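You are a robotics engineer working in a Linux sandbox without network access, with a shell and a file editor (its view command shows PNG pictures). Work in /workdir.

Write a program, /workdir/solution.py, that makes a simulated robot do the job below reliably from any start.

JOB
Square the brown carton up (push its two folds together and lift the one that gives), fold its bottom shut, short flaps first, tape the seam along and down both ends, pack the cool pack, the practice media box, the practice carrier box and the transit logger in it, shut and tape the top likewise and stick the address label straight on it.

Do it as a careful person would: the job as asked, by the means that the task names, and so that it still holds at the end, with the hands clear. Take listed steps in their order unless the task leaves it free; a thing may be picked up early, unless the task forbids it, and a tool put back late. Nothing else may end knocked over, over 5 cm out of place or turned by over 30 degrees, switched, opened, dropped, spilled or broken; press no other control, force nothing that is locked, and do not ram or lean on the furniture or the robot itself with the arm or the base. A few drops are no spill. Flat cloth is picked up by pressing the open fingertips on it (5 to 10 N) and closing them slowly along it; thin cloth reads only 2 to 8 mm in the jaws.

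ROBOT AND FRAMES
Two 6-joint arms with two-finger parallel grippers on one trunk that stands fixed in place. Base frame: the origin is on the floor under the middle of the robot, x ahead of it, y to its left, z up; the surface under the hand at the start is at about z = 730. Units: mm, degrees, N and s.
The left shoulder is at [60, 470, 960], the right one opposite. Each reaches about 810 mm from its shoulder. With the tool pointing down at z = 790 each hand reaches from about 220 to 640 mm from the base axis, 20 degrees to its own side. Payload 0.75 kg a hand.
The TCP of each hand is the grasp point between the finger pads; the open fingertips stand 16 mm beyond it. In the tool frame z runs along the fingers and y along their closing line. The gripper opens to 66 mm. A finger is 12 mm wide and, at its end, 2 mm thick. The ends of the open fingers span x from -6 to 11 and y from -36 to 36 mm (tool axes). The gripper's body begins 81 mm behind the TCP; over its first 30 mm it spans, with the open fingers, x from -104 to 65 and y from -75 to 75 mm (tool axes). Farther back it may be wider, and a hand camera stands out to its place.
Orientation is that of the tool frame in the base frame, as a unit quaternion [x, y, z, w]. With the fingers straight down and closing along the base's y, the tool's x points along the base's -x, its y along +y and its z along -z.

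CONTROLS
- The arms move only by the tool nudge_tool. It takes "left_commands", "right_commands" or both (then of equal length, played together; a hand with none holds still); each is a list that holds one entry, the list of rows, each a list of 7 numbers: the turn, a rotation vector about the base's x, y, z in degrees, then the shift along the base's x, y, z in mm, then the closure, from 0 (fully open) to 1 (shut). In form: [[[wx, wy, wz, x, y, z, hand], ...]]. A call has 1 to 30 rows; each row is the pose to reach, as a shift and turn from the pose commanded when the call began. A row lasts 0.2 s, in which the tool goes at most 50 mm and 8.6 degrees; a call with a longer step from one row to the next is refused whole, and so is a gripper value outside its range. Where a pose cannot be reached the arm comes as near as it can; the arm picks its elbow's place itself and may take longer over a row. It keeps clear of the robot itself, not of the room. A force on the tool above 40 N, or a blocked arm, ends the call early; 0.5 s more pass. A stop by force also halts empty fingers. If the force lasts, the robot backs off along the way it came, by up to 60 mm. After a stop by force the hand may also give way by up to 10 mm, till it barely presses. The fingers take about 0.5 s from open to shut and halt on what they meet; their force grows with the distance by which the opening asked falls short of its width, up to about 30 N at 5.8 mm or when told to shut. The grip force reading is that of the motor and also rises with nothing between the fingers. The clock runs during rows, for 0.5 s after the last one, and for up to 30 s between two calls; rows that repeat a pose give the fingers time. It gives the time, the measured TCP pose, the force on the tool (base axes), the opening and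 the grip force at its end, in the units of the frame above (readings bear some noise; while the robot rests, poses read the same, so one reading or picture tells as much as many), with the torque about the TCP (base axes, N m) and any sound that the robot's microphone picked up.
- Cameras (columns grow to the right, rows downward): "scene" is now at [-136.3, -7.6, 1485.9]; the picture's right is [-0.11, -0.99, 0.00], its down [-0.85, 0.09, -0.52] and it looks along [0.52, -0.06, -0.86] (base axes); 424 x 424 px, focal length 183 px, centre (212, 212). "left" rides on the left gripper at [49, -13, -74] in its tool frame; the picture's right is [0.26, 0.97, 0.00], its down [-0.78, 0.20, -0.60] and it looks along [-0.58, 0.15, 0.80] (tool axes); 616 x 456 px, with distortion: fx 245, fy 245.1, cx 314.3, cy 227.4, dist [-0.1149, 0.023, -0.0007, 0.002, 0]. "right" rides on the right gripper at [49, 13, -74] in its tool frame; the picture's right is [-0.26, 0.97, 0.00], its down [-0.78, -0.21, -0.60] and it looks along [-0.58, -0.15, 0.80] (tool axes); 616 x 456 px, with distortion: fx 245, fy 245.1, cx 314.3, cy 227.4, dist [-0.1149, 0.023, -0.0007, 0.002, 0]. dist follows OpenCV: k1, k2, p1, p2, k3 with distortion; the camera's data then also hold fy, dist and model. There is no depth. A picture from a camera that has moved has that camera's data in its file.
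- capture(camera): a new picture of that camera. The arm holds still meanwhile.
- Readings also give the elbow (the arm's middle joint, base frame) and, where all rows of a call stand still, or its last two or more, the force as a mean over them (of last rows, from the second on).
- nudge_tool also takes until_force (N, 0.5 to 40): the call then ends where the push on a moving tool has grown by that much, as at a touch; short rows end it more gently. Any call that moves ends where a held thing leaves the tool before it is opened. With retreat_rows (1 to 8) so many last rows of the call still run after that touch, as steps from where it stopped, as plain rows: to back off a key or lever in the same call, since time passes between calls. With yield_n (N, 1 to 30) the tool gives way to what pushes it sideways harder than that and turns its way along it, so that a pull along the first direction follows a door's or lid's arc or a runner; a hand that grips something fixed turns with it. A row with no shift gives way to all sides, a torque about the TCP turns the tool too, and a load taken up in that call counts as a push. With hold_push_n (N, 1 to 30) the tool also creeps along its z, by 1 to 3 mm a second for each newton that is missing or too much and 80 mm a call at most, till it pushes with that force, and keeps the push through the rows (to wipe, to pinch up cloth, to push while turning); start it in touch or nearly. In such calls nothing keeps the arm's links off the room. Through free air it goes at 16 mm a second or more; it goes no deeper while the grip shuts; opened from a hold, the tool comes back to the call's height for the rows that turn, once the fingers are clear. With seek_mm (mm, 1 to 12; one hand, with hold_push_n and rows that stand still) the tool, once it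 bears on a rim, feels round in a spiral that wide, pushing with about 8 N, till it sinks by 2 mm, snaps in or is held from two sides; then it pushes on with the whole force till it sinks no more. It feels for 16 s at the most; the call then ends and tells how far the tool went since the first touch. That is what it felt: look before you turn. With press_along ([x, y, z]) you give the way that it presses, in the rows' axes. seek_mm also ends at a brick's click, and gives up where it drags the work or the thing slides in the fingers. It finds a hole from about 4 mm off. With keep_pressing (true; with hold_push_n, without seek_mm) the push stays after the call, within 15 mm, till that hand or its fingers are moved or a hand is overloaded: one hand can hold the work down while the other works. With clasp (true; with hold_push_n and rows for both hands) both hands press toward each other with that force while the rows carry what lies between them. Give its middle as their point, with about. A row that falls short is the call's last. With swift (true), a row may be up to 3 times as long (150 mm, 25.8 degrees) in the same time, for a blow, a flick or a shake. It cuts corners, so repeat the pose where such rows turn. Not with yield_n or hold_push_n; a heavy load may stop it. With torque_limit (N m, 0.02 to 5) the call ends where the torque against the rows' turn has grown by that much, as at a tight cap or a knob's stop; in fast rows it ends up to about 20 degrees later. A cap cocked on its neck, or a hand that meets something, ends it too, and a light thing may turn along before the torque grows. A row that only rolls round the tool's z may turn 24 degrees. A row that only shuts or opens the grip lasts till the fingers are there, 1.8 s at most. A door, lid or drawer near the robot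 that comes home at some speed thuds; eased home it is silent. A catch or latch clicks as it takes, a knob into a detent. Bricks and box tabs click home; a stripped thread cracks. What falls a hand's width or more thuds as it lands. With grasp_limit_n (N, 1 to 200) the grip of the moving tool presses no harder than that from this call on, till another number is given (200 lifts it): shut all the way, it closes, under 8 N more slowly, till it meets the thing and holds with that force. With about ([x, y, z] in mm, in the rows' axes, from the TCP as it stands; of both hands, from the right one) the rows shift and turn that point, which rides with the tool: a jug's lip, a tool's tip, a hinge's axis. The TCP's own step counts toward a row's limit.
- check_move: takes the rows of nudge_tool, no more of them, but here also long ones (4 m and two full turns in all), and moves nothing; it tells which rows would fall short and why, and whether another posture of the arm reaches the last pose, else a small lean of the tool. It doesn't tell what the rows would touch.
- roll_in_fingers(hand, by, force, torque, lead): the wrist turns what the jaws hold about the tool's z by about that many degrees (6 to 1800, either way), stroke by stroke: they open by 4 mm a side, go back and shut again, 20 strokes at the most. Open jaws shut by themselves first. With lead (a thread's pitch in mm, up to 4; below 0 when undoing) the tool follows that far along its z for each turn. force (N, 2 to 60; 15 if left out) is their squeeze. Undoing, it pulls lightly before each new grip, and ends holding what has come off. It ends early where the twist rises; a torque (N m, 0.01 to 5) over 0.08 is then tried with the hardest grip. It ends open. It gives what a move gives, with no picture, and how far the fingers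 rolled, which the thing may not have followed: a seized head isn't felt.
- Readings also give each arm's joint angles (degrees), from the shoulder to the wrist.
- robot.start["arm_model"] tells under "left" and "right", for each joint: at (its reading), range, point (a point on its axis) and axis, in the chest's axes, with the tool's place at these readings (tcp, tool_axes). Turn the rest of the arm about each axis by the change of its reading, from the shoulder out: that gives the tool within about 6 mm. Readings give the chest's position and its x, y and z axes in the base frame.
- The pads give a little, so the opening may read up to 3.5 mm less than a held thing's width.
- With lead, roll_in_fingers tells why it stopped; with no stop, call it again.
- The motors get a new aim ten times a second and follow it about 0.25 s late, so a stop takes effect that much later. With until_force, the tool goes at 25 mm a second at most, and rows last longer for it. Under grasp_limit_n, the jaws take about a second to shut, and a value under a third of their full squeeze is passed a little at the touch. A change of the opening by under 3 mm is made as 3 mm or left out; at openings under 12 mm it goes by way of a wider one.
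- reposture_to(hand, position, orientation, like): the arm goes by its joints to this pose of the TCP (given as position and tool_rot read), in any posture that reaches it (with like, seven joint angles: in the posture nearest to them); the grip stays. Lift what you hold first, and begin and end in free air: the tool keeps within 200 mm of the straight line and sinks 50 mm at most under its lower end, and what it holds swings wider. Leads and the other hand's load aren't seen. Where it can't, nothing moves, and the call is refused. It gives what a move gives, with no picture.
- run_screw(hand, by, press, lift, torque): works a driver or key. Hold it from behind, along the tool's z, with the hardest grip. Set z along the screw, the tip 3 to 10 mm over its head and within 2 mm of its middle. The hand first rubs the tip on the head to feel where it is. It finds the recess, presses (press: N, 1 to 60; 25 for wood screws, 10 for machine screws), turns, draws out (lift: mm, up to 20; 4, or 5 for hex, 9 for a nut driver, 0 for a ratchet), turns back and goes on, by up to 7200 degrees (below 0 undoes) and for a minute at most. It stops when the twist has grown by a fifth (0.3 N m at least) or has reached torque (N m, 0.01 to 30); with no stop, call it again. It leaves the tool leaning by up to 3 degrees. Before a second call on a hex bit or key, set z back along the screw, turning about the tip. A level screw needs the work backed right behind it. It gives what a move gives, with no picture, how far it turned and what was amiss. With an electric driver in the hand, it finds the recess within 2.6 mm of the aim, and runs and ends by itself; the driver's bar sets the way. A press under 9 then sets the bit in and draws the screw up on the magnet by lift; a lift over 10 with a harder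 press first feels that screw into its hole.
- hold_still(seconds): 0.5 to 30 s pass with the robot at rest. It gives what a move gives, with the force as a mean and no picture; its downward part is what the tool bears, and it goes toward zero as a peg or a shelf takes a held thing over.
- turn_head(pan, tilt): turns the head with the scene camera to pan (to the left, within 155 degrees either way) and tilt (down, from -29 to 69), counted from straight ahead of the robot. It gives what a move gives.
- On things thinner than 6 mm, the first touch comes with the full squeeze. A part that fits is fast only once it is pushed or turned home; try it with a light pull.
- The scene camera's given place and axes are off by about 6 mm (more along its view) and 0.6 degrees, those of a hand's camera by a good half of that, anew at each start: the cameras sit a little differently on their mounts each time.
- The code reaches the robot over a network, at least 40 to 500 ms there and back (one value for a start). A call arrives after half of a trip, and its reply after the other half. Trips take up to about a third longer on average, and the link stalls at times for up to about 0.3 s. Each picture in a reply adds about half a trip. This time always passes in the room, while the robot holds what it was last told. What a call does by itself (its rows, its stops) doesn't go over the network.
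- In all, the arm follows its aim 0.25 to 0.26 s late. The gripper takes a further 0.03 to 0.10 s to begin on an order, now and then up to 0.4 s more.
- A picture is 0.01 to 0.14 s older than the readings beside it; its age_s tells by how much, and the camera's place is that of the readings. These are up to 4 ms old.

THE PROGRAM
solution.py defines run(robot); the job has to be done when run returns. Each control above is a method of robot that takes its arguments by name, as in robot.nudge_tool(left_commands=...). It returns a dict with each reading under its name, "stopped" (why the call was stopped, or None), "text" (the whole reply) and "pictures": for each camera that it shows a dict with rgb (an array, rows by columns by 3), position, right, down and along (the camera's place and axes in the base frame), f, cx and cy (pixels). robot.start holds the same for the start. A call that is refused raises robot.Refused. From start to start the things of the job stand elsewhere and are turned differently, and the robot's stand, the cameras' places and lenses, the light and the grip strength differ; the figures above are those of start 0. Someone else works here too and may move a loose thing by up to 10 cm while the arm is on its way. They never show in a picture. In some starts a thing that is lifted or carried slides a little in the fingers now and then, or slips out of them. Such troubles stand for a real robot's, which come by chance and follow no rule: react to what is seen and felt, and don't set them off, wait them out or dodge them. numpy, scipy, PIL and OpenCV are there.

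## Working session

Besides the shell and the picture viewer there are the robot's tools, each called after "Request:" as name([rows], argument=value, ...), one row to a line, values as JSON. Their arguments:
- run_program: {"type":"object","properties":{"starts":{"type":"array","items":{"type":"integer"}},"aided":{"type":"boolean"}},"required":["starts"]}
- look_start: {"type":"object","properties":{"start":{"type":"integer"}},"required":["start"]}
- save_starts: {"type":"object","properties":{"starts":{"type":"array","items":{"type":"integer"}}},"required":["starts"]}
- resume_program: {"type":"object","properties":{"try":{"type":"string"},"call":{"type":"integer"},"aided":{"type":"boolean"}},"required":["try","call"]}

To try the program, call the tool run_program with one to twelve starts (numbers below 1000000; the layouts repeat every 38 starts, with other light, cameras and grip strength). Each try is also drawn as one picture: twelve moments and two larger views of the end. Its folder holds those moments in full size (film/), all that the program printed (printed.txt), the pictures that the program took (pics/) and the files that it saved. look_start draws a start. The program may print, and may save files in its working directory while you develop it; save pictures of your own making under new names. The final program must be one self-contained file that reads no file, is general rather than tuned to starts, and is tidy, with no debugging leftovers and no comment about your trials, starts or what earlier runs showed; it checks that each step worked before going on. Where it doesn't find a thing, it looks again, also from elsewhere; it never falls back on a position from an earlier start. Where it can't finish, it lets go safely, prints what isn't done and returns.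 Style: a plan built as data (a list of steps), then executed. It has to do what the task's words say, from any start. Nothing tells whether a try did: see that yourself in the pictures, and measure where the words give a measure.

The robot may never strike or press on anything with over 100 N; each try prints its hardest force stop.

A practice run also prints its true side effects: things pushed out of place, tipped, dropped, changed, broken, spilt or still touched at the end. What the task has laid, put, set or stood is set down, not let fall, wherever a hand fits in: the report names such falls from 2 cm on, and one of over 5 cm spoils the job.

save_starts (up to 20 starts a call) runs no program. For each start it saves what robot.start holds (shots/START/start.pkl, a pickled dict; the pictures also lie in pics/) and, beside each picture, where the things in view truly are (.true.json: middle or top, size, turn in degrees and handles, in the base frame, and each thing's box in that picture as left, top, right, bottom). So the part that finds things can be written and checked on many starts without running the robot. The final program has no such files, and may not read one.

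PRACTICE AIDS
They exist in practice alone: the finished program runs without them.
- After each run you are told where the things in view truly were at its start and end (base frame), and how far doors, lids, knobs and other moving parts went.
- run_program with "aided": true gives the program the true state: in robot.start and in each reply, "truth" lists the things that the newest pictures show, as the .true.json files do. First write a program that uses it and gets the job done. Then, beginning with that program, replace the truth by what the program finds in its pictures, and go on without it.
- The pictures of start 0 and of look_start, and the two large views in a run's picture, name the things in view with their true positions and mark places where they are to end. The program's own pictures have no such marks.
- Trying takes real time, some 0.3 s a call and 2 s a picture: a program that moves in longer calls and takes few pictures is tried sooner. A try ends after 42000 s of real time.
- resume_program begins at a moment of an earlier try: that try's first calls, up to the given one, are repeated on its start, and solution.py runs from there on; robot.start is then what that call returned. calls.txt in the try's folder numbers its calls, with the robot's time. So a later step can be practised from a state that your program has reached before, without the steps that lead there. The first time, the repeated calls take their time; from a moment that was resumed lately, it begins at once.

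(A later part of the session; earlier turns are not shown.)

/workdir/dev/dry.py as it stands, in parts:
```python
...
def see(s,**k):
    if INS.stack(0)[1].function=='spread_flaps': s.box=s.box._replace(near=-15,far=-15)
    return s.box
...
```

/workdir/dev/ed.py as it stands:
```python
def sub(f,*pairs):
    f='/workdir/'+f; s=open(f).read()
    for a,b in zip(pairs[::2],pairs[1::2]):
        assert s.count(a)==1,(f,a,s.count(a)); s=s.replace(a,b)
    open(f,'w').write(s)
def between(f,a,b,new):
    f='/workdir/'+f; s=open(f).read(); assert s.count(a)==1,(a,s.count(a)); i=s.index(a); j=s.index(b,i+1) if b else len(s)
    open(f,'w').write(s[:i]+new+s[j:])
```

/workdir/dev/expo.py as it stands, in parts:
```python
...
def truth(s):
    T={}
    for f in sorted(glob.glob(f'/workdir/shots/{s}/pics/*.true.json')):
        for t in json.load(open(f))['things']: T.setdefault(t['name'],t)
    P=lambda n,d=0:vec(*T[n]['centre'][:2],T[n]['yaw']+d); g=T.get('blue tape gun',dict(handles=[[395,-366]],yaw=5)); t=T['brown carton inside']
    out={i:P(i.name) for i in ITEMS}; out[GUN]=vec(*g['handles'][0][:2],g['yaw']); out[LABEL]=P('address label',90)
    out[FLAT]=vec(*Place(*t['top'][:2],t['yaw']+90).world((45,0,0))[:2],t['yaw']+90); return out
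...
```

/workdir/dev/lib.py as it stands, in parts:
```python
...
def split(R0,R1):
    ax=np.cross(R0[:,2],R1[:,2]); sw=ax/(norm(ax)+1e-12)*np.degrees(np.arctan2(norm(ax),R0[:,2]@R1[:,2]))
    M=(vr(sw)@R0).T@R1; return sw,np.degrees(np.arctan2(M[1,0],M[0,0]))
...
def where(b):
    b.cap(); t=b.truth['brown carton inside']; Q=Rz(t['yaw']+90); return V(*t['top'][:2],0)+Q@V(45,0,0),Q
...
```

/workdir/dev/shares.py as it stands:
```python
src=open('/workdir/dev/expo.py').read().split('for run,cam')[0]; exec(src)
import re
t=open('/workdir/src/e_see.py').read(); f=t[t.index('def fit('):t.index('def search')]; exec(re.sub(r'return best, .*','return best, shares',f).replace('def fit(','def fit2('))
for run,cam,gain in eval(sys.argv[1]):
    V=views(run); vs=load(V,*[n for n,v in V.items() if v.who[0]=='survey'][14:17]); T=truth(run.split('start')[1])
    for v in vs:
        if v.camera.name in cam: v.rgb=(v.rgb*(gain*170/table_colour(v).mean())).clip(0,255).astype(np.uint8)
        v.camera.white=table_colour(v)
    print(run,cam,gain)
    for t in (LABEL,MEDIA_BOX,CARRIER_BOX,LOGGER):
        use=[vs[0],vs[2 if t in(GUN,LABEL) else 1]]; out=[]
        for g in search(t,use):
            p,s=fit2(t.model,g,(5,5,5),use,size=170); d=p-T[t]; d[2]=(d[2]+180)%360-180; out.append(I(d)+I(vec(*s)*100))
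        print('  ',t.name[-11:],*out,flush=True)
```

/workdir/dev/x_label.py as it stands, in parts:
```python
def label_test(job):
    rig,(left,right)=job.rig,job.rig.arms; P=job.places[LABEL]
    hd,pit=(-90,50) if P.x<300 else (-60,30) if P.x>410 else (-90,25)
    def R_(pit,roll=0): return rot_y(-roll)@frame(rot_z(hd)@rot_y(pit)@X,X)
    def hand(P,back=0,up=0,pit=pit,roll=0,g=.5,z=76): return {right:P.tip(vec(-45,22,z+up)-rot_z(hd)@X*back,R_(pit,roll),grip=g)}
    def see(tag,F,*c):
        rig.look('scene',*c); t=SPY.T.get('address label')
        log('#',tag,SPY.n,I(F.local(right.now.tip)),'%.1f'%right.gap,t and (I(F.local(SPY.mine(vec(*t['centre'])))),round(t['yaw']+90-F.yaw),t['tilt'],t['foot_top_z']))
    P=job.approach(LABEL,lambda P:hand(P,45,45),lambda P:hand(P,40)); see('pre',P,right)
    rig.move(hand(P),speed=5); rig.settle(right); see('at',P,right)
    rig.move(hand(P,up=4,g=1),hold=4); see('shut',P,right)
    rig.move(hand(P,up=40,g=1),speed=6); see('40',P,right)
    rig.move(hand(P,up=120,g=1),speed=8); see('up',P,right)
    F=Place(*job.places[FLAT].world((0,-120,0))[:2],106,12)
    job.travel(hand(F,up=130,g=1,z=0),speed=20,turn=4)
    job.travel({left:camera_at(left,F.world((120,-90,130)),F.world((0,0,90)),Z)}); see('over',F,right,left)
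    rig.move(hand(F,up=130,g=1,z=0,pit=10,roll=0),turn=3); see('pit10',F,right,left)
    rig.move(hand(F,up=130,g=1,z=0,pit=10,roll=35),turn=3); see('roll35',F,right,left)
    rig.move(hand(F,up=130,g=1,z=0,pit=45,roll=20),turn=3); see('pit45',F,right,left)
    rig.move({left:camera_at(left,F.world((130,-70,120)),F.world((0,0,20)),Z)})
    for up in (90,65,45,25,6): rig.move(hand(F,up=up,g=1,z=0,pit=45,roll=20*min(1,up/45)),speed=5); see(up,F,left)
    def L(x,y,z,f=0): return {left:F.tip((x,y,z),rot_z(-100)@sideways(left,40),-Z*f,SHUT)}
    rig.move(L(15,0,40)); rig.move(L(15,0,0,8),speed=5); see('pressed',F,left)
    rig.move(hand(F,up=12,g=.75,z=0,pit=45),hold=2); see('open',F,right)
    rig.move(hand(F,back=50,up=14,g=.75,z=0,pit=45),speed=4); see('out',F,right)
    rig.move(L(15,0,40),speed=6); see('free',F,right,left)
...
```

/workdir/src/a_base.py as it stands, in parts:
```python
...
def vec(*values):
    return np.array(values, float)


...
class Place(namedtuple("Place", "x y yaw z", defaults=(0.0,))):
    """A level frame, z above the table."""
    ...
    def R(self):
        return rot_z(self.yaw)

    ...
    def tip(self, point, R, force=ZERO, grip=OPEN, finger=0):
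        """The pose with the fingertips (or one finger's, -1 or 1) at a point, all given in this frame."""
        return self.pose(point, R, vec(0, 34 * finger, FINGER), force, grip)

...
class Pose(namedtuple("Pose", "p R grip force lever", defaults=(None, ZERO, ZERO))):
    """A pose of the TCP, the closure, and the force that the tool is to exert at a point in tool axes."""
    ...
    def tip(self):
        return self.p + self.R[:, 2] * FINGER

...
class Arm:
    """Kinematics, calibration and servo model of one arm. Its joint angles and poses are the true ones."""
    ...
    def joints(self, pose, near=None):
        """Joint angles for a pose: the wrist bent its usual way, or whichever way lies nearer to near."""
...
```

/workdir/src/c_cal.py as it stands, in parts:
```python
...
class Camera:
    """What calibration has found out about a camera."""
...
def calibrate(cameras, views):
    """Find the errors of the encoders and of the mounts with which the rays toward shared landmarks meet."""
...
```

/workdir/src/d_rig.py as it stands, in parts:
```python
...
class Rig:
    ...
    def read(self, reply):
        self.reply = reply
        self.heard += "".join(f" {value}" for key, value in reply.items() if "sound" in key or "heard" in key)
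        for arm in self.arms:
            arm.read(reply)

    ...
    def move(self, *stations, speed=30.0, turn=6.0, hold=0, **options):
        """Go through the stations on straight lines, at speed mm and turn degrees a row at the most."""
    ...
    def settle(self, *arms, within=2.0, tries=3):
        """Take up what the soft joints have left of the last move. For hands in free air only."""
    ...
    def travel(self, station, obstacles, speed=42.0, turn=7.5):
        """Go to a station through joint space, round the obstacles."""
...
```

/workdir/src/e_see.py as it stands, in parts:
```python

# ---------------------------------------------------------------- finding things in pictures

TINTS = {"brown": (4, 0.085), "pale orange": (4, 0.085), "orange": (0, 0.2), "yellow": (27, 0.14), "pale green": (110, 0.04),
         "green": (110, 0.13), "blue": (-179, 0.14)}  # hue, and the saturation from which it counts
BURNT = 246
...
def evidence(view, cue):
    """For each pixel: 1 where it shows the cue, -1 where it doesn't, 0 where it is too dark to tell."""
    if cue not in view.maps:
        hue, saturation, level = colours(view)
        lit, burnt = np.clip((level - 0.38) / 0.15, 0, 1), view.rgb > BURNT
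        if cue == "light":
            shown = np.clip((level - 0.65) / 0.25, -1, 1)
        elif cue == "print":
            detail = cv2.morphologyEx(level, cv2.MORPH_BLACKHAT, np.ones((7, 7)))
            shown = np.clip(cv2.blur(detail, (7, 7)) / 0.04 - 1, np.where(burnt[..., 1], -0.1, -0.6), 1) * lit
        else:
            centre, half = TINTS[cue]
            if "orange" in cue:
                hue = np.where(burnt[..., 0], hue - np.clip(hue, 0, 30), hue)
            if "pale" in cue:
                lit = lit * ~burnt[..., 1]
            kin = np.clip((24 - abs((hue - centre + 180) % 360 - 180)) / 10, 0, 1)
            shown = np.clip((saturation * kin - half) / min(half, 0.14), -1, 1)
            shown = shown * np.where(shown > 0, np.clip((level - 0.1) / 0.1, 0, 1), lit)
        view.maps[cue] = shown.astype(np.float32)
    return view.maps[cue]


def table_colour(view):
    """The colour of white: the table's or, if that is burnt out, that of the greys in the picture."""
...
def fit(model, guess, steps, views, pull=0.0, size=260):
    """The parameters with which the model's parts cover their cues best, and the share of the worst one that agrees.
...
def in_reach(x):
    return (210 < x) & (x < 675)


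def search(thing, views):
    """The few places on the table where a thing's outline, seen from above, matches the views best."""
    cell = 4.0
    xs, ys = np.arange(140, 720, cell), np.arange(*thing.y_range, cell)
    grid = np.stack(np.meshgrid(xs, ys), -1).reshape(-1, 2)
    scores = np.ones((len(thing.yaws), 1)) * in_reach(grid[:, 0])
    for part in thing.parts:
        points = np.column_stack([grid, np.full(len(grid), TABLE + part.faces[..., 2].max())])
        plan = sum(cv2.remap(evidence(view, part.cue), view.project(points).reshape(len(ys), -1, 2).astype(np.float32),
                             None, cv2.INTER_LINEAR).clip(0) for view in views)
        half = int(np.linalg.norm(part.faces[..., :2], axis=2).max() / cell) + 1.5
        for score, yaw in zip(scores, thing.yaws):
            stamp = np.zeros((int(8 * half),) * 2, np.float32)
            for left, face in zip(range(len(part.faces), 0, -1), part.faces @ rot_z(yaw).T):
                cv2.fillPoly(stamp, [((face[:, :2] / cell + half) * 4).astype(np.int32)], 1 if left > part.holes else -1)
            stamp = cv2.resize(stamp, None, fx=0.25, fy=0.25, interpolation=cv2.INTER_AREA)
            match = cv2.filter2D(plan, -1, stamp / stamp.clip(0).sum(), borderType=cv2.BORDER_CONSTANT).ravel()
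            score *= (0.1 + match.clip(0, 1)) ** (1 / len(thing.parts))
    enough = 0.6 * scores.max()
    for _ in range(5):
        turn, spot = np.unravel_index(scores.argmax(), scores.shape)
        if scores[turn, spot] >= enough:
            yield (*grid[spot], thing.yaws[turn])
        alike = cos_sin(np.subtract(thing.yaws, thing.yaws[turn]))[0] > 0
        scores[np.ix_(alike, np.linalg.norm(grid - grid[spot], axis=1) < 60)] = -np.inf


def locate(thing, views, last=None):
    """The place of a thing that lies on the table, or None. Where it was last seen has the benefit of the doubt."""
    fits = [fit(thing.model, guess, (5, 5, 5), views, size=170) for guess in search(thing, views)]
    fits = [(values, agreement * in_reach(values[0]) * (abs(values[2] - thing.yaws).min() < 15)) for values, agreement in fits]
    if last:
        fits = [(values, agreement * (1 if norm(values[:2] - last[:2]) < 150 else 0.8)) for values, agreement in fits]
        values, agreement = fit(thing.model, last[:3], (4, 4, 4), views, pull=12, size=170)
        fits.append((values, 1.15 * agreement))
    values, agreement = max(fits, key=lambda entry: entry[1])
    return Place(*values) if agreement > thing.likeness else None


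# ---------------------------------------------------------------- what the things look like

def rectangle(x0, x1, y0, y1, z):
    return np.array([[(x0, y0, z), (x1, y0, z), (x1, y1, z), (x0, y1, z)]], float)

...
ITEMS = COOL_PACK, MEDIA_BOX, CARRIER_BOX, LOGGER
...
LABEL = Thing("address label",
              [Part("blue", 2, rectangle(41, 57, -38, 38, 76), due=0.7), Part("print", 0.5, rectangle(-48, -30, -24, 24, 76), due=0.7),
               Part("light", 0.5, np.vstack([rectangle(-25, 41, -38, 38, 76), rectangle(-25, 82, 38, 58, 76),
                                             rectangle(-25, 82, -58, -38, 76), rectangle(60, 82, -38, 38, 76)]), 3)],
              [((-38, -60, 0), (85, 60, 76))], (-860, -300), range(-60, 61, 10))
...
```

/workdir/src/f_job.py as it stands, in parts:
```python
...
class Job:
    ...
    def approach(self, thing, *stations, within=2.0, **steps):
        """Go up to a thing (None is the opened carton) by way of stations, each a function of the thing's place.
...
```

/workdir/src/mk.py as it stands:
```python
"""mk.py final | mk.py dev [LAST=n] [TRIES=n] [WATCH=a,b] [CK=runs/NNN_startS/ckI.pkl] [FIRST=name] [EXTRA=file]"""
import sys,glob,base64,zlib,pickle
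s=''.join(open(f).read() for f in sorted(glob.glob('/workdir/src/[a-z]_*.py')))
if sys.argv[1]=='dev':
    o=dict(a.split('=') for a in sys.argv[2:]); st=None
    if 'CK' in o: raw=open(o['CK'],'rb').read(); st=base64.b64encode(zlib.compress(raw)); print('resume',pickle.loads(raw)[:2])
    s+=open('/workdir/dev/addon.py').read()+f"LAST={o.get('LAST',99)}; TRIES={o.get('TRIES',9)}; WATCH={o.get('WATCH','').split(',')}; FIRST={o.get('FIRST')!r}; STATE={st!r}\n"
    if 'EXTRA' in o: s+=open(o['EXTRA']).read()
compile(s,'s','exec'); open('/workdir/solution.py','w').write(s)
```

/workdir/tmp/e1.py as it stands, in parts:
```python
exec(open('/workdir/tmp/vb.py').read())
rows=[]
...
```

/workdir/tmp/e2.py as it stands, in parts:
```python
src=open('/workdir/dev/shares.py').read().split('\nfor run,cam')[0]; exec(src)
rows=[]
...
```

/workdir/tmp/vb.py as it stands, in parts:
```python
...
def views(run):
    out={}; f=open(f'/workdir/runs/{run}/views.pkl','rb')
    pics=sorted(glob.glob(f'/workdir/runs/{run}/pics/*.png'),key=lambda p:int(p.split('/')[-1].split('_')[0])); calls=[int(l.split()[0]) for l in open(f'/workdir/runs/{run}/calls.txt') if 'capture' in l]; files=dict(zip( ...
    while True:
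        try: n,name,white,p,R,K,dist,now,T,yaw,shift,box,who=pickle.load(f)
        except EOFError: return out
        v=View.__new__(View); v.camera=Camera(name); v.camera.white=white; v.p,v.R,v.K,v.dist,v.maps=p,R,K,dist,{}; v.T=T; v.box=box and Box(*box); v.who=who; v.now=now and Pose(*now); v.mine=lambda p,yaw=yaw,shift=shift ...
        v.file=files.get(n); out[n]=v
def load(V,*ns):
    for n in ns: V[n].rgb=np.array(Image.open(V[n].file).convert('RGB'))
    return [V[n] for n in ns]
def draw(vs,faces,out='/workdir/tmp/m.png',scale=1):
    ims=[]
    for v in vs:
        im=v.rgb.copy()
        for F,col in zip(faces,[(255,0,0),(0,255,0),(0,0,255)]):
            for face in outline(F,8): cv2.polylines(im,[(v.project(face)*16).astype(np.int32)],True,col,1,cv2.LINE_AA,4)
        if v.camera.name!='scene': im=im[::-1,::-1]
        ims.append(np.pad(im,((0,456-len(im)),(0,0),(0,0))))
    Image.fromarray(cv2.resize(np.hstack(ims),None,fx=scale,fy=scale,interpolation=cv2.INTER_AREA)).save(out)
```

```bash
cd /workdir && python3 - <<'EOF'
exec(open('/workdir/dev/ed.py').read())
between('src/e_see.py','def locate(','# ------------------------------','''def locate(thing, views, last=None):
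    """The place of a thing that lies on the table, or None. Where it was last seen has the benefit of the doubt."""
    def rated(guess, pull=0.0, credit=1.0):
        (x, y, yaw), agreement = fit(thing.model, guess, (5, 5, 5), views, pull, size=170)
        if last and np.hypot(x - last.x, y - last.y) > 150:
            credit = 0.8
        return credit * agreement * in_reach(x) * (thing in ITEMS or abs(yaw) < 75), Place(x, y, yaw)

    fits = [rated(guess) for guess in search(thing, views)] + ([rated(last[:3], 12, 1.15)] if last else [])
    if thing in ITEMS:
        fits += [rated(vec(0, 0, turn) + max(fits)[1][:3]) for turn in (90, 180)]
    agreement, place = max(fits)
    return place if agreement > thing.likeness else None


''')
sub('dev/expo.py','''for run,cam,gain in eval(sys.argv[1]):
    V=views(run); vs=load(V,*[n for n,v in V.items() if v.who[0]=='survey'][14:17]); T=truth(run.split('start')[1])
    for v in vs:
        if v.camera.name in cam: v.rgb=(v.rgb*(gain*170/table_colour(v).mean())).clip(0,255).astype(np.uint8)
        v.camera.white=table_colour(v)
''','''def calibrated(run,cam,gain):
    V=views(run); vs=load(V,*[n for n,v in V.items() if v.who[0]=='survey'][:17]); cams={n:Camera(n,Arm(n) if n!='scene' else None) for n in('left','right','scene')}
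    G={v.camera.name:gain*170/table_colour(v).mean() for v in vs[-3:]}
    for v in vs:
        c=v.camera=cams[v.camera.name]; v.given=Pose(v.p,v.R)
        if c.arm: v.read_joints=c.arm.joints(v.now); v.given=Pose((v.p-v.now.p)@v.now.R,v.now.R.T@v.R)
        if c.name in cam: v.rgb=(v.rgb*G[c.name]).clip(0,255).astype(np.uint8)
    r=calibrate(list(cams.values()),vs); print('cal %.2f'%r,cams['left'].arm.encoder_error,cams['right'].arm.encoder_error)
    for v in vs[-3:]: v.camera.white=table_colour(v)
    return vs[-3:]
for run,cam,gain in eval(sys.argv[1]):
    vs=calibrated(run,cam,gain); T=truth(run.split('start')[1])
''')
sub('dev/shares.py','''    V=views(run); vs=load(V,*[n for n,v in V.items() if v.who[0]=='survey'][14:17]); T=truth(run.split('start')[1])
    for v in vs:
        if v.camera.name in cam: v.rgb=(v.rgb*(gain*170/table_colour(v).mean())).clip(0,255).astype(np.uint8)
        v.camera.white=table_colour(v)
''','''    vs=calibrated(run,cam,gain); T=truth(run.split('start')[1])
''')
EOF
time python3 dev/expo.py "[('091_start8','-',1),('091_start14','-',1),('091_start3','-',1),('091_start3','left',1.9),('091_start3','right',1.9),('090_start6','scene',1.9),('090_start6','left',0.35),('090_start6','scene',0.35),('087_start7','-',1)]"
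```

```text
cal 0.17 [-0.2  0.   0.2  0.8 -1.4  0.7] [ 0.7 -0.5  0.2 -2.3 -1.5 -1.9]
8 - 1 NONE [8 -1 0]97 [5 0 1]86 [1 0 0]91 [3 -2 -1]36 NONE [6 -1 -3]58
cal 0.17 [-0.3 -0.6 -0.4  2.4 -1.2  2.6] [ 0.1  0.  -0.1 -1.6  0.7  3.2]
14 - 1 [5 -54 1]97 [4 -2 0]98 [-1 -2 -1]94 [5 -3 -1]96 [7 -4 0]71 [6 -11 -1]75 [5 -5 1]85
cal 0.15 [ 0.1 -0.2 -0.2  1.7 -1.9 -1.2] [-1.3  0.1  0.3  2.6  1.   0.3]
3 - 1 [0 -5 0]99 [-1 -2 -1]97 [-4 -2 -1]95 [2 -2 1]93 [6 -2 -1]70 [5 -6 -1]71 [5 -3 -1]86
cal 0.16 [ 0.  -0.3 -0.2  1.7 -1.9 -1.2] [-1.3  0.1  0.3  2.6  1.   0.3]
3 l 1.9 [1 -2 0]99 [-1 -1 -1]97 [-4 -1 0]95 [3 0 0]79 [6 -2 -1]63 [-4 1 -1]38 [4 -2 1]78
cal 0.16 [ 0.1 -0.2 -0.2  1.7 -1.9 -1.2] [-1.3  0.2  0.3  2.6  1.   0.3]
3 r 1.9 [14 -2 -5]99 [-1 -1 -1]97 [-4 -1 -1]80 [3 -2 2]93 [6 -1 -1]69 [5 -3 -1]72 [5 -3 -1]86
cal 0.17 [-0.3  0.  -0.3  1.1  1.1 -0.2] [-0.4  0.   0.1  1.2  1.1 -1.7]
6 s 1.9 [21 -68 -1]96 [-1 0 -1]98 [-4 0 1]96 [-4 1 -1]91 [-2 -1 -2]65 [-3 0 0]72 [-1 -2 -1]87
cal 0.16 [-0.3  0.  -0.3  1.1  1.1 -0.2] [-0.4  0.   0.1  1.2  1.2 -1.7]
6 l 0.35 [11 -49 0]97 [0 1 -1]97 [-4 1 0]95 [-5 1 1]91 [-2 -1 0]69 [-3 0 0]76 [-2 -1 0]95
cal 0.17 [-0.3  0.  -0.3  1.1  1.1 -0.2] [-0.4  0.   0.1  1.2  1.1 -1.7]
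6 s 0.35 [7 -34 -1]99 [0 0 -1]97 [-4 1 0]95 [-4 1 -1]92 [-2 -1 -1]71 [-3 -2 0]75 [-1 -2 1]95
cal 0.17 [-1.5 -0.1  0.   5.  -0.7 -1.5] [-0.6  0.2 -0.2  1.4  0.1  2. ]
7 - 1 [19 -51 -1]96 [4 -1 0]96 [0 -2 0]93 [2 -1 -1]86 [5 -2 -1]68 [0 6 0]53 [3 -2 0]86
real	1m17.370s
user	1m35.589s
sys	0m2.833s
```

```bash
cd /workdir && sed -i 's/match.clip(0, 1)/match.clip(0)/' src/e_see.py && python3 dev/expo.py "[('091_start8','-',1),('091_start14','-',1),('087_start7','-',1)]" & cd /workdir; sleep 1; python3 dev/shares.py "[('091_start8','-',1),('091_start3','left',1.9),('087_start7','left',1.9)]"; wait
```

```text
cal 0.17 [-0.2  0.   0.2  0.8 -1.4  0.7] [ 0.7 -0.5  0.2 -2.3 -1.5 -1.9]
091_start8 - 1
   dress label [5 0 1][107 133 85 95]
   e media box [3 -2 -1][53 52 90 38] [-33 -22 177][47 56 95 9]
cal 0.17 [-0.2  0.   0.2  0.8 -1.4  0.7] [ 0.7 -0.5  0.2 -2.3 -1.5 -1.9]
8 - 1 [3 -1 0]98 [7 -1 0]97 [5 0 1]86 [4 0 1]91 [3 -2 -1]36 NONE [6 -1 -3]58
   carrier box [297 -144 -90][50 55 47 24] [325 -297 -81][55 65 40 26] [336 -260 138][11 44 35 46] [7 -3 6][23 83 80 38] [-22 16 -178][26 73 73 69]
   nsit logger [7 -1 178][58] [6 -1 -3][59]
cal 0.16 [ 0.  -0.3 -0.2  1.7 -1.9 -1.2] [-1.3  0.1  0.3  2.6  1.   0.3]
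091_start3 left 1.9
   dress label [-4 -1 0][131 131 99 95]
   e media box [5 -4 0][92 89 91 65]
   carrier box [-6 -5 180][119 60 77 49] [-36 14 0][160 66 80 10]
   nsit logger [4 -2 0][78] [4 -3 -1][78]
cal 0.17 [-0.3 -0.6 -0.4  2.4 -1.2  2.6] [ 0.1  0.  -0.1 -1.6  0.7  3.2]
14 - 1 [3 -7 0]99 [4 -2 0]98 [-1 -2 -1]93 [5 -3 -1]96 [7 -4 0]70 [6 -6 -1]75 [5 -5 0]85
cal 0.18 [-1.5 -0.1 -0.   5.  -0.7 -1.4] [-0.6  0.2 -0.2  1.4  0.1  2. ]
087_start7 left 1.9
   dress label [0 -1 0][103 130 99 94]
   e media box [6 -2 0][51 81 92 62] [-35 -6 9][36 61 87 67] [-24 -44 173][37 52 89 9]
   carrier box [106 -61 134][56 50 53 22] [0 8 178][82 77 71 36] [-75 314 136][101 59 55 57] [-1 43 -3][115 65 66 48] [100 -1 77][15 35 54 29]
   nsit logger [2 -1 -180][78] [2 -2 1][78]
cal 0.17 [-1.5 -0.1  0.   5.  -0.7 -1.5] [-0.6  0.2 -0.2  1.4  0.1  2. ]
7 - 1 [3 -4 -1]99 [3 -1 0]96 [0 -2 0]93 [2 -1 -1]86 [6 -2 0]68 [0 7 -2]67 [3 -2 0]86
```

```bash
cd /workdir && python3 - <<'EOF'
exec(open('/workdir/dev/ed.py').read())
sub('src/e_see.py','''        view.maps[cue] = shown.astype(np.float32)
''','''        doubtful = "orange" in cue and view.camera.white.max() > BURNT
        view.maps[cue] = np.float32(shown * (0.3 if doubtful else 1))
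''',
'''"orange": (0, 0.2)''','''"orange": (0, 0.16)''',
'''np.where(burnt[..., 1], -0.1, -0.6)''','''np.where(burnt[..., 2], -0.1, -0.6)''')
EOF
python3 dev/shares.py "[('091_start14','-',1),('087_start7','-',1),('090_start6','-',1)]" | grep -v "label\|logger" > tmp/o.txt & cd /workdir; sleep 1; python3 dev/shares.py "[('091_start8','-',1),('091_start3','left',1.9),('087_start7','left',1.9)]"| grep -v "label\|logger"; wait; cat tmp/o.txt
```

```text
cal 0.17 [-0.2  0.   0.2  0.8 -1.4  0.7] [ 0.7 -0.5  0.2 -2.3 -1.5 -1.9]
091_start8 - 1
   e media box [3 -2 -1][53 52 90 38] [-33 -22 177][47 56 95 6]
   carrier box [334 -260 138][25 32 38 46] [297 -81 -154][17 23 54 26] [3 -3 -1][47 74 75 41] [-23 14 -178][41 59 78 65] [326 -296 -81][46 39 42 27]
cal 0.16 [ 0.  -0.3 -0.2  1.7 -1.9 -1.2] [-1.3  0.1  0.3  2.6  1.   0.3]
091_start3 left 1.9
   e media box [5 -4 0][92 89 91 65]
   carrier box [-6 -6 -180][97 58 76 49] [-38 4 0][129 44 75 16]
cal 0.18 [-1.5 -0.1 -0.   5.  -0.7 -1.4] [-0.6  0.2 -0.2  1.4  0.1  2. ]
087_start7 left 1.9
   e media box [6 -2 0][51 81 92 62] [-35 -6 9][36 61 87 66] [-24 -44 173][37 52 89 9]
   carrier box [96 -10 74][23 22 61 31] [-76 -68 -72][31 83 53 63] [-287 -26 25][30 64 65 61] [129 -72 -177][32 61 39 29] [-88 -30 -70][30 84 54 66]
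cal 0.17 [-0.3 -0.6 -0.4  2.4 -1.2  2.6] [ 0.1  0.  -0.1 -1.6  0.7  3.2]
091_start14 - 1
   e media box [7 -4 0][118 93 97 71]
   carrier box [-2 -6 -180][93 64 93 71] [6 -6 -1][117 92 93 75]
cal 0.17 [-1.5 -0.1  0.   5.  -0.7 -1.5] [-0.6  0.2 -0.2  1.4  0.1  2. ]
087_start7 - 1
   e media box [6 -2 0][77 79 97 63]
   carrier box [104 -61 135][81 40 88 13] [0 7 178][107 79 90 66] [95 -6 91][60 15 84 21] [2 -3 0][71 93 92 72] [0 44 -5][134 25 81 38]
cal 0.17 [-0.3  0.  -0.3  1.1  1.1 -0.2] [-0.4  0.   0.1  1.2  1.1 -1.7]
090_start6 - 1
   e media box [-2 -1 -2][106 89 97 71]
   carrier box [-11 2 -180][117 58 95 70] [-3 -1 0][129 94 95 76] [188 -128 47][71 34 90 26]
```

```bash
cd /workdir
python3 - <<'EOF'
exec(open('/workdir/dev/ed.py').read())
sub('dev/x_label.py','''    P=job.approach(LABEL,lambda P:hand(P,45,45),lambda P:hand(P,40)); see('pre',P,right)
''','''    P=job.approach(LABEL,lambda P:{right:P.tip((-10,30,190),R_(72))})
    job.travel(hand(P,45,45)); rig.move(hand(P,40),speed=10); rig.settle(right); see('pre',P,right)
''')
EOF
cat dev/dry.py dev/dry_more.py; python3 src/mk.py dev TRIES=1 EXTRA=dev/x_label.py
```

```text
import inspect as INS
import glob,sys,json,collections
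for f in sorted(glob.glob('/workdir/src/[a-z]_*.py')): exec(compile(open(f).read().replace('lifted)[1] < 14','lifted)[1] < -13'),f,'exec'))
np.set_printoptions(precision=1,suppress=True,linewidth=200)
def layout(s):
    T={}
    for f in sorted(glob.glob(f'/workdir/shots/{s}/pics/*.true.json')):
        for t in json.load(open(f))['things']: T.setdefault(t['name'],t)
    P=lambda n,d=0:Place(*T[n]['centre'][:2],T[n]['yaw']+d); g=T.get('blue tape gun',dict(handles=[[395,-366]],yaw=5)); t=T['brown carton inside']
    out={i:P(i.name) for i in ITEMS}; out[GUN]=Place(*g['handles'][0][:2],g['yaw']); out[LABEL]=P('address label',90)
    out[FLAT]=Place(*Place(*t['top'][:2],t['yaw']+90).world((45,0,0))[:2],t['yaw']+90); return out
class Dry(Rig):
    def __init__(s):
        s.left,s.right=s.arms=Arm('left'),Arm('right'); s.heard='rip '*30+'snap'
        for a in s.arms:
            a.q=a.joints(camera_at(a,*np.array(LOOKOUTS[a.name][0]),Y*a.side)); a.now=a.pose(a.q,0); a.start_afresh(0); a.aim=a.q; a.gap=66
    def play(s,track,**k):
        st=[f for f in INS.stack(0)[1:] if '/src/' in f.filename and f.filename[13]>'e' and f.function not in('travel','approach','park','<lambda>')][0]; line=f'{st.function}:{st.lineno}'
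        CLOCK[0]+=len(track)*.2+.9
        for row in track:
            pts={a:a.surface(a.pose(a.q,a.now.grip)) for a in s.arms}
            for a,(aim,(q,pose)) in row.items():
                def note(k,v,lim):
                    if v<lim: e=W[line,a.name[0],k]; e[START]=min(e.get(START,999),round(v))
                note('margin',min(a.margin(q),a.margin(aim)),3); note('step',-abs(q-a.q).max(),-16); note('q5',q[4],10)
                a.q=q; a.now=a.pose(q,pose.grip); P=pts[a]=a.surface(a.now); n=len(hand_points(0)); body=P[60:n]
                note('plate',STAND_PLATE.gap(P[:n]),24); note('table',TABLE_TOP.gap(body),10); note('leaflet',LEAFLET_ZONE.gap(P),0)
                for t,p in JOB.places.items():
                    if t is not FLAT and not (pose.grip==1 and st.function in('pick','take_gun') and not len(a.carried)): note(t.name.split()[-2],min(b.gap(P) for b in t.blocks(p)),3)
                if JOB.box and st.function not in('stand_up','turn_over','slide_box','square_up','fold_short_flaps','fold_far_flap') or JOB.box and 'travel' in [f.function for f in INS.stack(0)[1:3]]:
                    F=JOB.box.faces(); g=np.linspace(0,1,14)[:,None,None]; E=np.concatenate([(F[:,0]*(1-g)+F[:,1]*g)*(1-h)+(F[:,3]*(1-g)+F[:,2]*g)*h for h in np.linspace(0,1,7)]).reshape(-1,3)
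                    from scipy.spatial import cKDTree
                    note('box',cKDTree(JOB.box.middle.world(E)).query(P if 'travel' in [f.function for f in INS.stack(0)[1:3]] else body)[0].min(),7)
            note('hands',np.linalg.norm(pts[s.left][::3,None]-pts[s.right][:n:3],axis=2).min(),28)
cmd=Arm.command
Arm.command=lambda s,q,pose:(cmd(s,q,pose)[0],(q,pose))
Job.find=lambda s,t,*a,**k:s.places[t]
def see(s,**k):
    if INS.stack(0)[1].function=='spread_flaps': s.box=s.box._replace(near=-15,far=-15)
    return s.box
Job.see_box=see
Dry.look=lambda s,*a:[]
Box.fitted=lambda s,*a,**k:(JOB.box,1)
HeldGun.measure=check_hold=lambda *a:None
Rig=lambda robot:Dry()
W=collections.defaultdict(dict)
try: exec(open('/workdir/dev/dry_more.py').read())
except FileNotFoundError: pass
for START in eval(sys.argv[1]):
    JOB=job=Job(None); job.places=layout(START); CLOCK=[0]; choose_spots(job)
    try:
        for step in eval('PLAN['+(sys.argv[2] if len(sys.argv)>2 else '1:')+']'): step.action(job,*step.arguments)
    except Trouble as t: print(START,step.name,t)
    print(START,round(CLOCK[0]),end='; ')
print()
for k,v in W.items(): print(*k,' '.join('%d:%d'%e for e in sorted(v.items(),key=lambda e:e[1])[:4]),'n%d'%len(v))
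import os
d=eval(os.environ.get('D','0,0,0')); TAPING_SPOT=Place(TAPING_SPOT.x+d[0],TAPING_SPOT.y+d[1],TAPING_SPOT.yaw+d[2])

bare_spots=lambda *a:[]
```

Request:
run_program(starts=[3,8,14], aided=true)

```text
start 3: the program ran to its end; ended at 96 s after 67 calls; force stops 0; side effects: course label is still touched; picture: runs/092_start3/film.png
truly, at the start (base frame, mm): brown carton middle [420.0, -15.0, 732.0], turned -90.0 degrees; cool pack middle [367.0, 174.0, 742.0], turned 162.0 degrees; brown carton inside top [375.0, -15.0, 808.0], turned -90.0 degrees; practice media box middle [363.0, 392.0, 749.0], turned -106.0 degrees; practice carrier box middle [549.0, 256.0, 743.0], turned -108.0 degrees; transit logger middle [432.0, 276.0, 739.0], turned 107.0 degrees; address label middle [375.0, -535.0, 806.0], turned -90.0 degrees; brown carton back bottom flap middle [331.0, -165.0, 741.0], turned to 0.0 degrees (shut 90.0, open 0.0); brown carton back wall middle [420.0, -165.0, 741.0], turned to 178.0 degrees (shut 90.0, open 0.0); brown carton front bottom flap middle [331.0, -15.0, 732.0], turned to 0.0 degrees (shut 90.0, open 0.0); brown carton left bottom flap middle [335.0, 20.0, 738.0], turned to 0.0 degrees (shut 90.0, open 0.0); brown carton left wall middle [420.0, 20.0, 738.0], turned to 2.0 degrees (shut 90.0, open 0.0); brown carton back top flap middle [509.0, -165.0, 741.0], turned to 0.0 degrees (shut 90.0, open 0.0); brown carton front top flap middle [509.0, -15.0, 732.0], turned to 0.0 degrees (shut 90.0, open 0.0); brown carton left top flap middle [505.0, 20.0, 738.0], turned to 0.0 degrees (shut 90.0, open 0.0); blue tape gun middle [444.0, -391.0, 759.0], turned 10.0 degrees
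truly, at the end (base frame, mm): cool pack middle [367.0, 174.0, 742.0], turned 162.0 degrees; brown carton inside top [375.0, -15.0, 808.0], turned -90.0 degrees; practice media box middle [363.0, 392.0, 749.0], turned -106.0 degrees; practice carrier box middle [549.0, 256.0, 743.0], turned -108.0 degrees; transit logger middle [432.0, 276.0, 739.0], turned 107.0 degrees; address label middle [383.0, -173.0, 899.0], turned 25.0 degrees; brown carton back wall middle [420.0, -165.0, 741.0], turned to 178.0 degrees (shut 90.0, open 0.0); brown carton back bottom flap middle [331.0, -165.0, 741.0], turned to 0.0 degrees (shut 90.0, open 0.0); brown carton left wall middle [420.0, 20.0, 738.0], turned to 2.0 degrees (shut 90.0, open 0.0); brown carton left top flap middle [505.0, 20.0, 738.0], turned to 0.0 degrees (shut 90.0, open 0.0); brown carton front top flap middle [509.0, -15.0, 732.0], turned to 0.0 degrees (shut 90.0, open 0.0); brown carton back top flap middle [509.0, -165.0, 741.0], turned to 0.0 degrees (shut 90.0, open 0.0); brown carton left bottom flap middle [335.0, 20.0, 738.0], turned to 0.0 degrees (shut 90.0, open 0.0); brown carton front bottom flap middle [331.0, -15.0, 732.0], turned to 0.0 degrees (shut 90.0, open 0.0); blue tape gun middle [444.0, -391.0, 759.0], turned 10.0 degrees; label feeder middle [397.0, -514.0, 767.0], turned -95.0 degrees
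truly, parts that move: brown carton back bottom flap turns from 90 (shut) to 0 (open) degrees: 0 at the start, 0 to 0 on the way, 0 at the end; brown carton back wall turns from 90 (shut) to 0 (open) degrees: 178 at the start, 178 to 178 on the way, 178 at the end; brown carton front bottom flap turns from 90 (shut) to 0 (open) degrees: 0 at the start, 0 to 0 on the way, 0 at the end; brown carton left bottom flap turns from 90 (shut) to 0 (open) degrees: 0 at the start, 0 to 0 on the way, 0 at the end; brown carton left wall turns from 90 (shut) to 0 (open) degrees: 2 at the start, 2 to 2 on the way, 2 at the end; brown carton back top flap turns from 90 (shut) to 0 (open) degrees: 0 at the start, 0 to 0 on the way, 0 at the end; brown carton front top flap turns from 90 (shut) to 0 (open) degrees: 0 at the start, 0 to 0 on the way, 0 at the end; brown carton left top flap turns from 90 (shut) to 0 (open) degrees: 0 at the start, 0 to 0 on the way, 0 at the end
label: a pose was out of reach
letting go: a pose was out of reach
GAVE UP at 1

start 8: the program ran to its end; ended at 86 s after 55 calls; force stops 1, the hardest at 40 N; side effects: course label is still touched; picture: runs/092_start8/film.png
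truly, at the start (base frame, mm): brown carton middle [291.0, 33.0, 732.0], turned -81.0 degrees; cool pack middle [427.0, 391.0, 742.0], turned 11.0 degrees; brown carton inside top [247.0, 26.0, 808.0], turned -81.0 degrees; practice media box middle [261.0, 434.0, 749.0], turned 133.0 degrees; practice carrier box middle [345.0, 239.0, 743.0], turned 42.0 degrees; transit logger middle [484.0, 134.0, 739.0], turned -47.0 degrees; address label middle [268.0, -507.0, 806.0], turned -110.0 degrees; brown carton back wall middle [315.0, -115.0, 741.0], turned to 178.0 degrees (shut 90.0, open 0.0); brown carton back top flap middle [403.0, -101.0, 741.0], turned to 0.0 degrees (shut 90.0, open 0.0); brown carton front top flap middle [379.0, 47.0, 732.0], turned to 0.0 degrees (shut 90.0, open 0.0); brown carton left wall middle [286.0, 67.0, 738.0], turned to 2.0 degrees (shut 90.0, open 0.0); brown carton left top flap middle [369.0, 81.0, 738.0], turned to 0.0 degrees (shut 90.0, open 0.0); brown carton back bottom flap middle [228.0, -129.0, 741.0], turned to 0.0 degrees (shut 90.0, open 0.0); brown carton front bottom flap middle [204.0, 18.0, 732.0], turned to 0.0 degrees (shut 90.0, open 0.0); brown carton left bottom flap middle [202.0, 54.0, 738.0], turned to 0.0 degrees (shut 90.0, open 0.0); blue tape gun middle [436.0, -337.0, 759.0], turned 1.0 degrees
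truly, at the end (base frame, mm): brown carton middle [294.0, 17.0, 732.0], turned -80.0 degrees; cool pack middle [427.0, 391.0, 742.0], turned 11.0 degrees; brown carton inside top [250.0, 9.0, 808.0], turned -80.0 degrees; practice media box middle [261.0, 434.0, 749.0], turned 133.0 degrees; practice carrier box middle [345.0, 239.0, 743.0], turned 42.0 degrees; transit logger middle [484.0, 134.0, 739.0], turned -47.0 degrees; address label middle [270.0, -114.0, 880.0], turned -8.0 degrees; brown carton back bottom flap middle [233.0, -146.0, 741.0], turned to 0.0 degrees (shut 90.0, open 0.0); brown carton left top flap middle [371.0, 67.0, 738.0], turned to 0.4 degrees (shut 90.0, open 0.0); brown carton back wall middle [321.0, -130.0, 741.0], turned to 178.0 degrees (shut 90.0, open 0.0); brown carton front top flap middle [381.0, 33.0, 732.0], turned to -0.0 degrees (shut 90.0, open 0.0); brown carton left wall middle [287.0, 52.0, 738.0], turned to 2.0 degrees (shut 90.0, open 0.0); brown carton back top flap middle [408.0, -115.0, 741.0], turned to 0.0 degrees (shut 90.0, open 0.0); brown carton left bottom flap middle [204.0, 36.0, 738.0], turned to 0.0 degrees (shut 90.0, open 0.0); brown carton front bottom flap middle [206.0, 1.0, 732.0], turned to 0.0 degrees (shut 90.0, open 0.0); blue tape gun middle [436.0, -337.0, 759.0], turned 1.0 degrees
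truly, parts that move: brown carton back wall turns from 90 (shut) to 0 (open) degrees: 178 at the start, 178 to 178 on the way, 178 at the end; brown carton back top flap turns from 90 (shut) to 0 (open) degrees: 0 at the start, 0 to 0 on the way, 0 at the end; brown carton front top flap turns from 90 (shut) to 0 (open) degrees: 0 at the start, 0 to 0 on the way, -0 at the end; brown carton left wall turns from 90 (shut) to 0 (open) degrees: 2 at the start, 2 to 2 on the way, 2 at the end; brown carton left top flap turns from 90 (shut) to 0 (open) degrees: 0 at the start, 0 to 0.4 on the way, 0.4 at the end; brown carton back bottom flap turns from 90 (shut) to 0 (open) degrees: 0 at the start, 0 to 0 on the way, 0 at the end; brown carton front bottom flap turns from 90 (shut) to 0 (open) degrees: 0 at the start, 0 to 0 on the way, 0 at the end; brown carton left bottom flap turns from 90 (shut) to 0 (open) degrees: 0 at the start, 0 to 0 on the way, 0 at the end
label: stopped in row 27 (left hand): the force on the tool passed its limit at 40 N
letting go: a pose was out of reach
GAVE UP at 1

start 14: the program ran to its end; ended at 138 s after 98 calls; force stops 0; side effects: none; picture: runs/092_start14/film.png
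truly, at the start (base frame, mm): brown carton middle [463.0, -82.0, 732.0], turned -86.0 degrees; cool pack middle [310.0, 312.0, 742.0], turned -128.0 degrees; brown carton inside top [418.0, -85.0, 808.0], turned -86.0 degrees; practice media box middle [458.0, 332.0, 749.0], turned -142.0 degrees; practice carrier box middle [512.0, 125.0, 743.0], turned -79.0 degrees; transit logger middle [331.0, 84.0, 739.0], turned 100.0 degrees; address label middle [426.0, -641.0, 806.0], turned -54.0 degrees; brown carton front bottom flap middle [374.0, -88.0, 732.0], turned to 0.0 degrees (shut 90.0, open 0.0); brown carton left bottom flap middle [376.0, -52.0, 738.0], turned to 0.0 degrees (shut 90.0, open 0.0); brown carton back bottom flap middle [384.0, -237.0, 741.0], turned to 0.0 degrees (shut 90.0, open 0.0); brown carton left wall middle [461.0, -47.0, 738.0], turned to 2.0 degrees (shut 90.0, open 0.0); brown carton back wall middle [473.0, -231.0, 741.0], turned to 178.0 degrees (shut 90.0, open 0.0); brown carton left top flap middle [545.0, -41.0, 738.0], turned to 0.0 degrees (shut 90.0, open 0.0); brown carton front top flap middle [552.0, -76.0, 732.0], turned to 0.0 degrees (shut 90.0, open 0.0); brown carton back top flap middle [561.0, -226.0, 741.0], turned to 0.0 degrees (shut 90.0, open 0.0); blue tape gun middle [437.0, -417.0, 759.0], turned 10.0 degrees
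truly, at the end (base frame, mm): cool pack middle [310.0, 312.0, 742.0], turned -128.0 degrees; brown carton inside top [416.0, -86.0, 808.0], turned -88.0 degrees; practice media box middle [458.0, 332.0, 749.0], turned -142.0 degrees; practice carrier box middle [512.0, 125.0, 743.0], turned -79.0 degrees; transit logger middle [331.0, 84.0, 739.0], turned 100.0 degrees; address label middle [469.0, -214.0, 743.0], turned 13.0 degrees; brown carton back wall middle [465.0, -234.0, 741.0], turned to 178.0 degrees (shut 90.0, open 0.0); brown carton back bottom flap middle [376.0, -237.0, 741.0], turned to 0.0 degrees (shut 90.0, open 0.0); blue tape gun middle [443.0, -414.0, 759.0], turned 10.0 degrees; brown carton front bottom flap middle [372.0, -87.0, 732.0], turned to 0.0 degrees (shut 90.0, open 0.0); brown carton left wall middle [459.0, -49.0, 738.0], turned to 2.0 degrees (shut 90.0, open 0.0); brown carton left bottom flap middle [374.0, -52.0, 738.0], turned to 0.0 degrees (shut 90.0, open 0.0); brown carton back top flap middle [554.0, -232.0, 741.0], turned to 0.0 degrees (shut 90.0, open 0.0); brown carton front top flap middle [549.0, -82.0, 732.0], turned to 0.0 degrees (shut 90.0, open 0.0); brown carton left top flap middle [544.0, -47.0, 738.0], turned to 0.0 degrees (shut 90.0, open 0.0); carton leaflet middle [744.0, -208.0, 863.0], turned -88.0 degrees
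truly, parts that move: brown carton front bottom flap turns from 90 (shut) to 0 (open) degrees: 0 at the start, 0 to 0 on the way, 0 at the end; brown carton left bottom flap turns from 90 (shut) to 0 (open) degrees: 0 at the start, 0 to 0 on the way, 0 at the end; brown carton back bottom flap turns from 90 (shut) to 0 (open) degrees: 0 at the start, 0 to 0 on the way, 0 at the end; brown carton left wall turns from 90 (shut) to 0 (open) degrees: 2 at the start, 2 to 2 on the way, 2 at the end; brown carton back wall turns from 90 (shut) to 0 (open) degrees: 178 at the start, 178 to 178 on the way, 178 at the end; brown carton left top flap turns from 90 (shut) to 0 (open) degrees: 0 at the start, 0 to 0 on the way, 0 at the end; brown carton front top flap turns from 90 (shut) to 0 (open) degrees: 0 at the start, 0 to 0 on the way, 0 at the end; brown carton back top flap turns from 90 (shut) to 0 (open) degrees: 0 at the start, 0 to 0 on the way, 0 at the end
```

```bash
cd /workdir && for s in 3 8 14; do echo; grep -E "^#|STOP|SHORT|find" runs/092_start$s/log.txt | cut -c1-190; done; cat > tmp/e3.py <<'EOF'
exec(open('/workdir/tmp/vb.py').read())
V=views(sys.argv[1]); ns=[n for n,v in V.items() if v.who[0] in sys.argv[2].split(',') and v.camera.name!='scene']; ns=eval('ns['+(sys.argv[3] if len(sys.argv)>3 else ':')+']'); ims=[]
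for n in ns:
    im=cv2.resize(load(V,n)[0].rgb[::-1,::-1],(400,296),interpolation=cv2.INTER_AREA); cv2.putText(im,f'{n} {V[n].camera.name}',(4,16),0,.55,(255,0,0),2); ims.append(im)
ims+=[ims[0]*0]*(-len(ims)%4); Image.fromarray(np.vstack([np.hstack(ims[i:i+4]) for i in range(0,len(ims),4)])).save('/workdir/tmp/m.png')
EOF
python3 tmp/e3.py 092_start14 see
```

```text
== 0 calibrate and find the things call 0 clock 0 11:16:07
  find address label [372 -536 -1] T[372 -538 -1 76 0]
# pre 34 [-46 61 75] 33.1 ('[0 -2 76]', 1, 0, [805.0, 806.0])
# at 37 [-45 22 77] 33.1 ('[0 -2 76]', 1, 0, [805.0, 806.0])
# shut 40 [-48 18 79] 7.0 ('[0 -9 85]', 2, 5, [809.0, 821.0])
# 40 43 [-49 20 117] 0.0 ('[-3 -2 101]', 1, 33, [797.0, 864.0])
# up 46 [-47 21 197] 0.0 ('[-4 4 174]', 2, 51, [852.0, 956.0])
# over 51 [-44 23 129] 0.0 ('[-5 7 106]', 3, 50, [796.0, 900.0])
# pit10 55 [-46 22 131] 0.0 ('[-6 5 112]', 3, 49, [802.0, 906.0])
# roll35 59 [-45 22 131] 0.0 ('[-4 4 133]', 17, 27, [844.0, 907.0])
# pit45 63 [-45 21 133] 0.0 ('[1 11 120]', 20, 41, [822.0, 902.0])
  SHORT 64 left hand  rm can: row 2 (row 2: joint 2 at its end (1 is at the shoulder); short by 23.0 mm and 3.0 degrees)
  SHORT 67 right hand arm can: row 4 (row 4: joint 6 at its end (1 is at the shoulder); short by 17.0 mm and 1.0 degrees)

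== 0 calibrate and find the things call 0 clock 0 11:16:06
  find practice media box [267 438 142] T[261 434 133 19 0]
  find address label [273 -507 -20] T[274 -504 -20 76 0]
# pre 36 [-46 61 77] 33.0 ('[-1 3 76]', 0, 0, [805.0, 806.0])
# at 40 [-46 21 76] 33.0 ('[-1 3 76]', 0, 0, [805.0, 806.0])
# shut 43 [-47 19 84] 0.0 ('[0 2 75]', 1, 1, [805.0, 806.0])
# 40 46 [-45 23 116] 0.0 ('[1 11 98]', 2, 36, [798.0, 857.0])
# up 49 [-46 22 196] 0.0 ('[-4 18 171]', 3, 54, [850.0, 951.0])
  STOP 52 stopped in row 27 (left hand): the force on the tool passed its limit at 40 N (the readings are from after the stop); the commanded pose is now the measured one
  SHORT 55 right hand arm can: row 3 (row 3: joint 6 at its end (1 is at the shoulder); short by 13.0 mm and 6.0 degrees)

== 0 calibrate and find the things call 0 clock 0 11:16:03
  find address label [423 -642 35] T[427 -645 36 76 0]
# pre 35 [-66 57 77] 33.0 ('[1 -5 76]', 1, 0, [805.0, 806.0])
# at 41 [-46 21 77] 33.0 ('[1 -5 76]', 1, 0, [805.0, 806.0])
# shut 44 [-45 19 83] 0.0 ('[0 -3 75]', 1, 0, [805.0, 806.0])
# 40 47 [-46 23 117] 0.0 ('[-1 5 98]', 2, 31, [796.0, 861.0])
# up 50 [-46 23 198] 0.0 ('[-5 12 173]', 2, 52, [850.0, 955.0])
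# over 55 [-47 22 131] 0.0 ('[-9 10 105]', 2, 52, [795.0, 899.0])
# pit10 59 [-48 22 131] 0.0 ('[-10 8 109]', 6, 49, [800.0, 903.0])
# roll35 63 [-49 19 139] 0.0 ('[-9 6 137]', 19, 30, [845.0, 913.0])
# pit45 67 [-47 20 132] 0.0 ('[-5 10 114]', 12, 45, [813.0, 899.0])
# 90 71 [-45 23 90] 0.0 ('[-4 12 73]', 13, 45, [772.0, 858.0])
# 65 74 [-46 20 67] 0.0 ('[-4 10 50]', 13, 45, [749.0, 835.0])
# 45 77 [-46 17 53] 0.0 ('[-2 9 38]', 17, 48, [745.0, 815.0])
# 25 80 [-46 18 30] 0.0 ('[-3 -1 15]', 2, 25, [735.0, 779.0])
# 6 83 [-50 19 11] 0.0 ('[-7 -4 0]', -2, 2, [740.0, 745.0])
# pressed 87 [-50 18 11] 0.0 ('[-7 -4 0]', -2, 2, [740.0, 745.0])
# open 90 [-48 21 13] 16.1 ('[-8 -2 1]', -3, 0, [743.0, 743.0])
# out 93 [-72 64 15] 16.1 ('[-9 5 1]', -3, 0, [743.0, 743.0])
# free 97 [-72 64 15] 16.1 ('[-9 5 1]', -3, 0, [743.0, 743.0])
```

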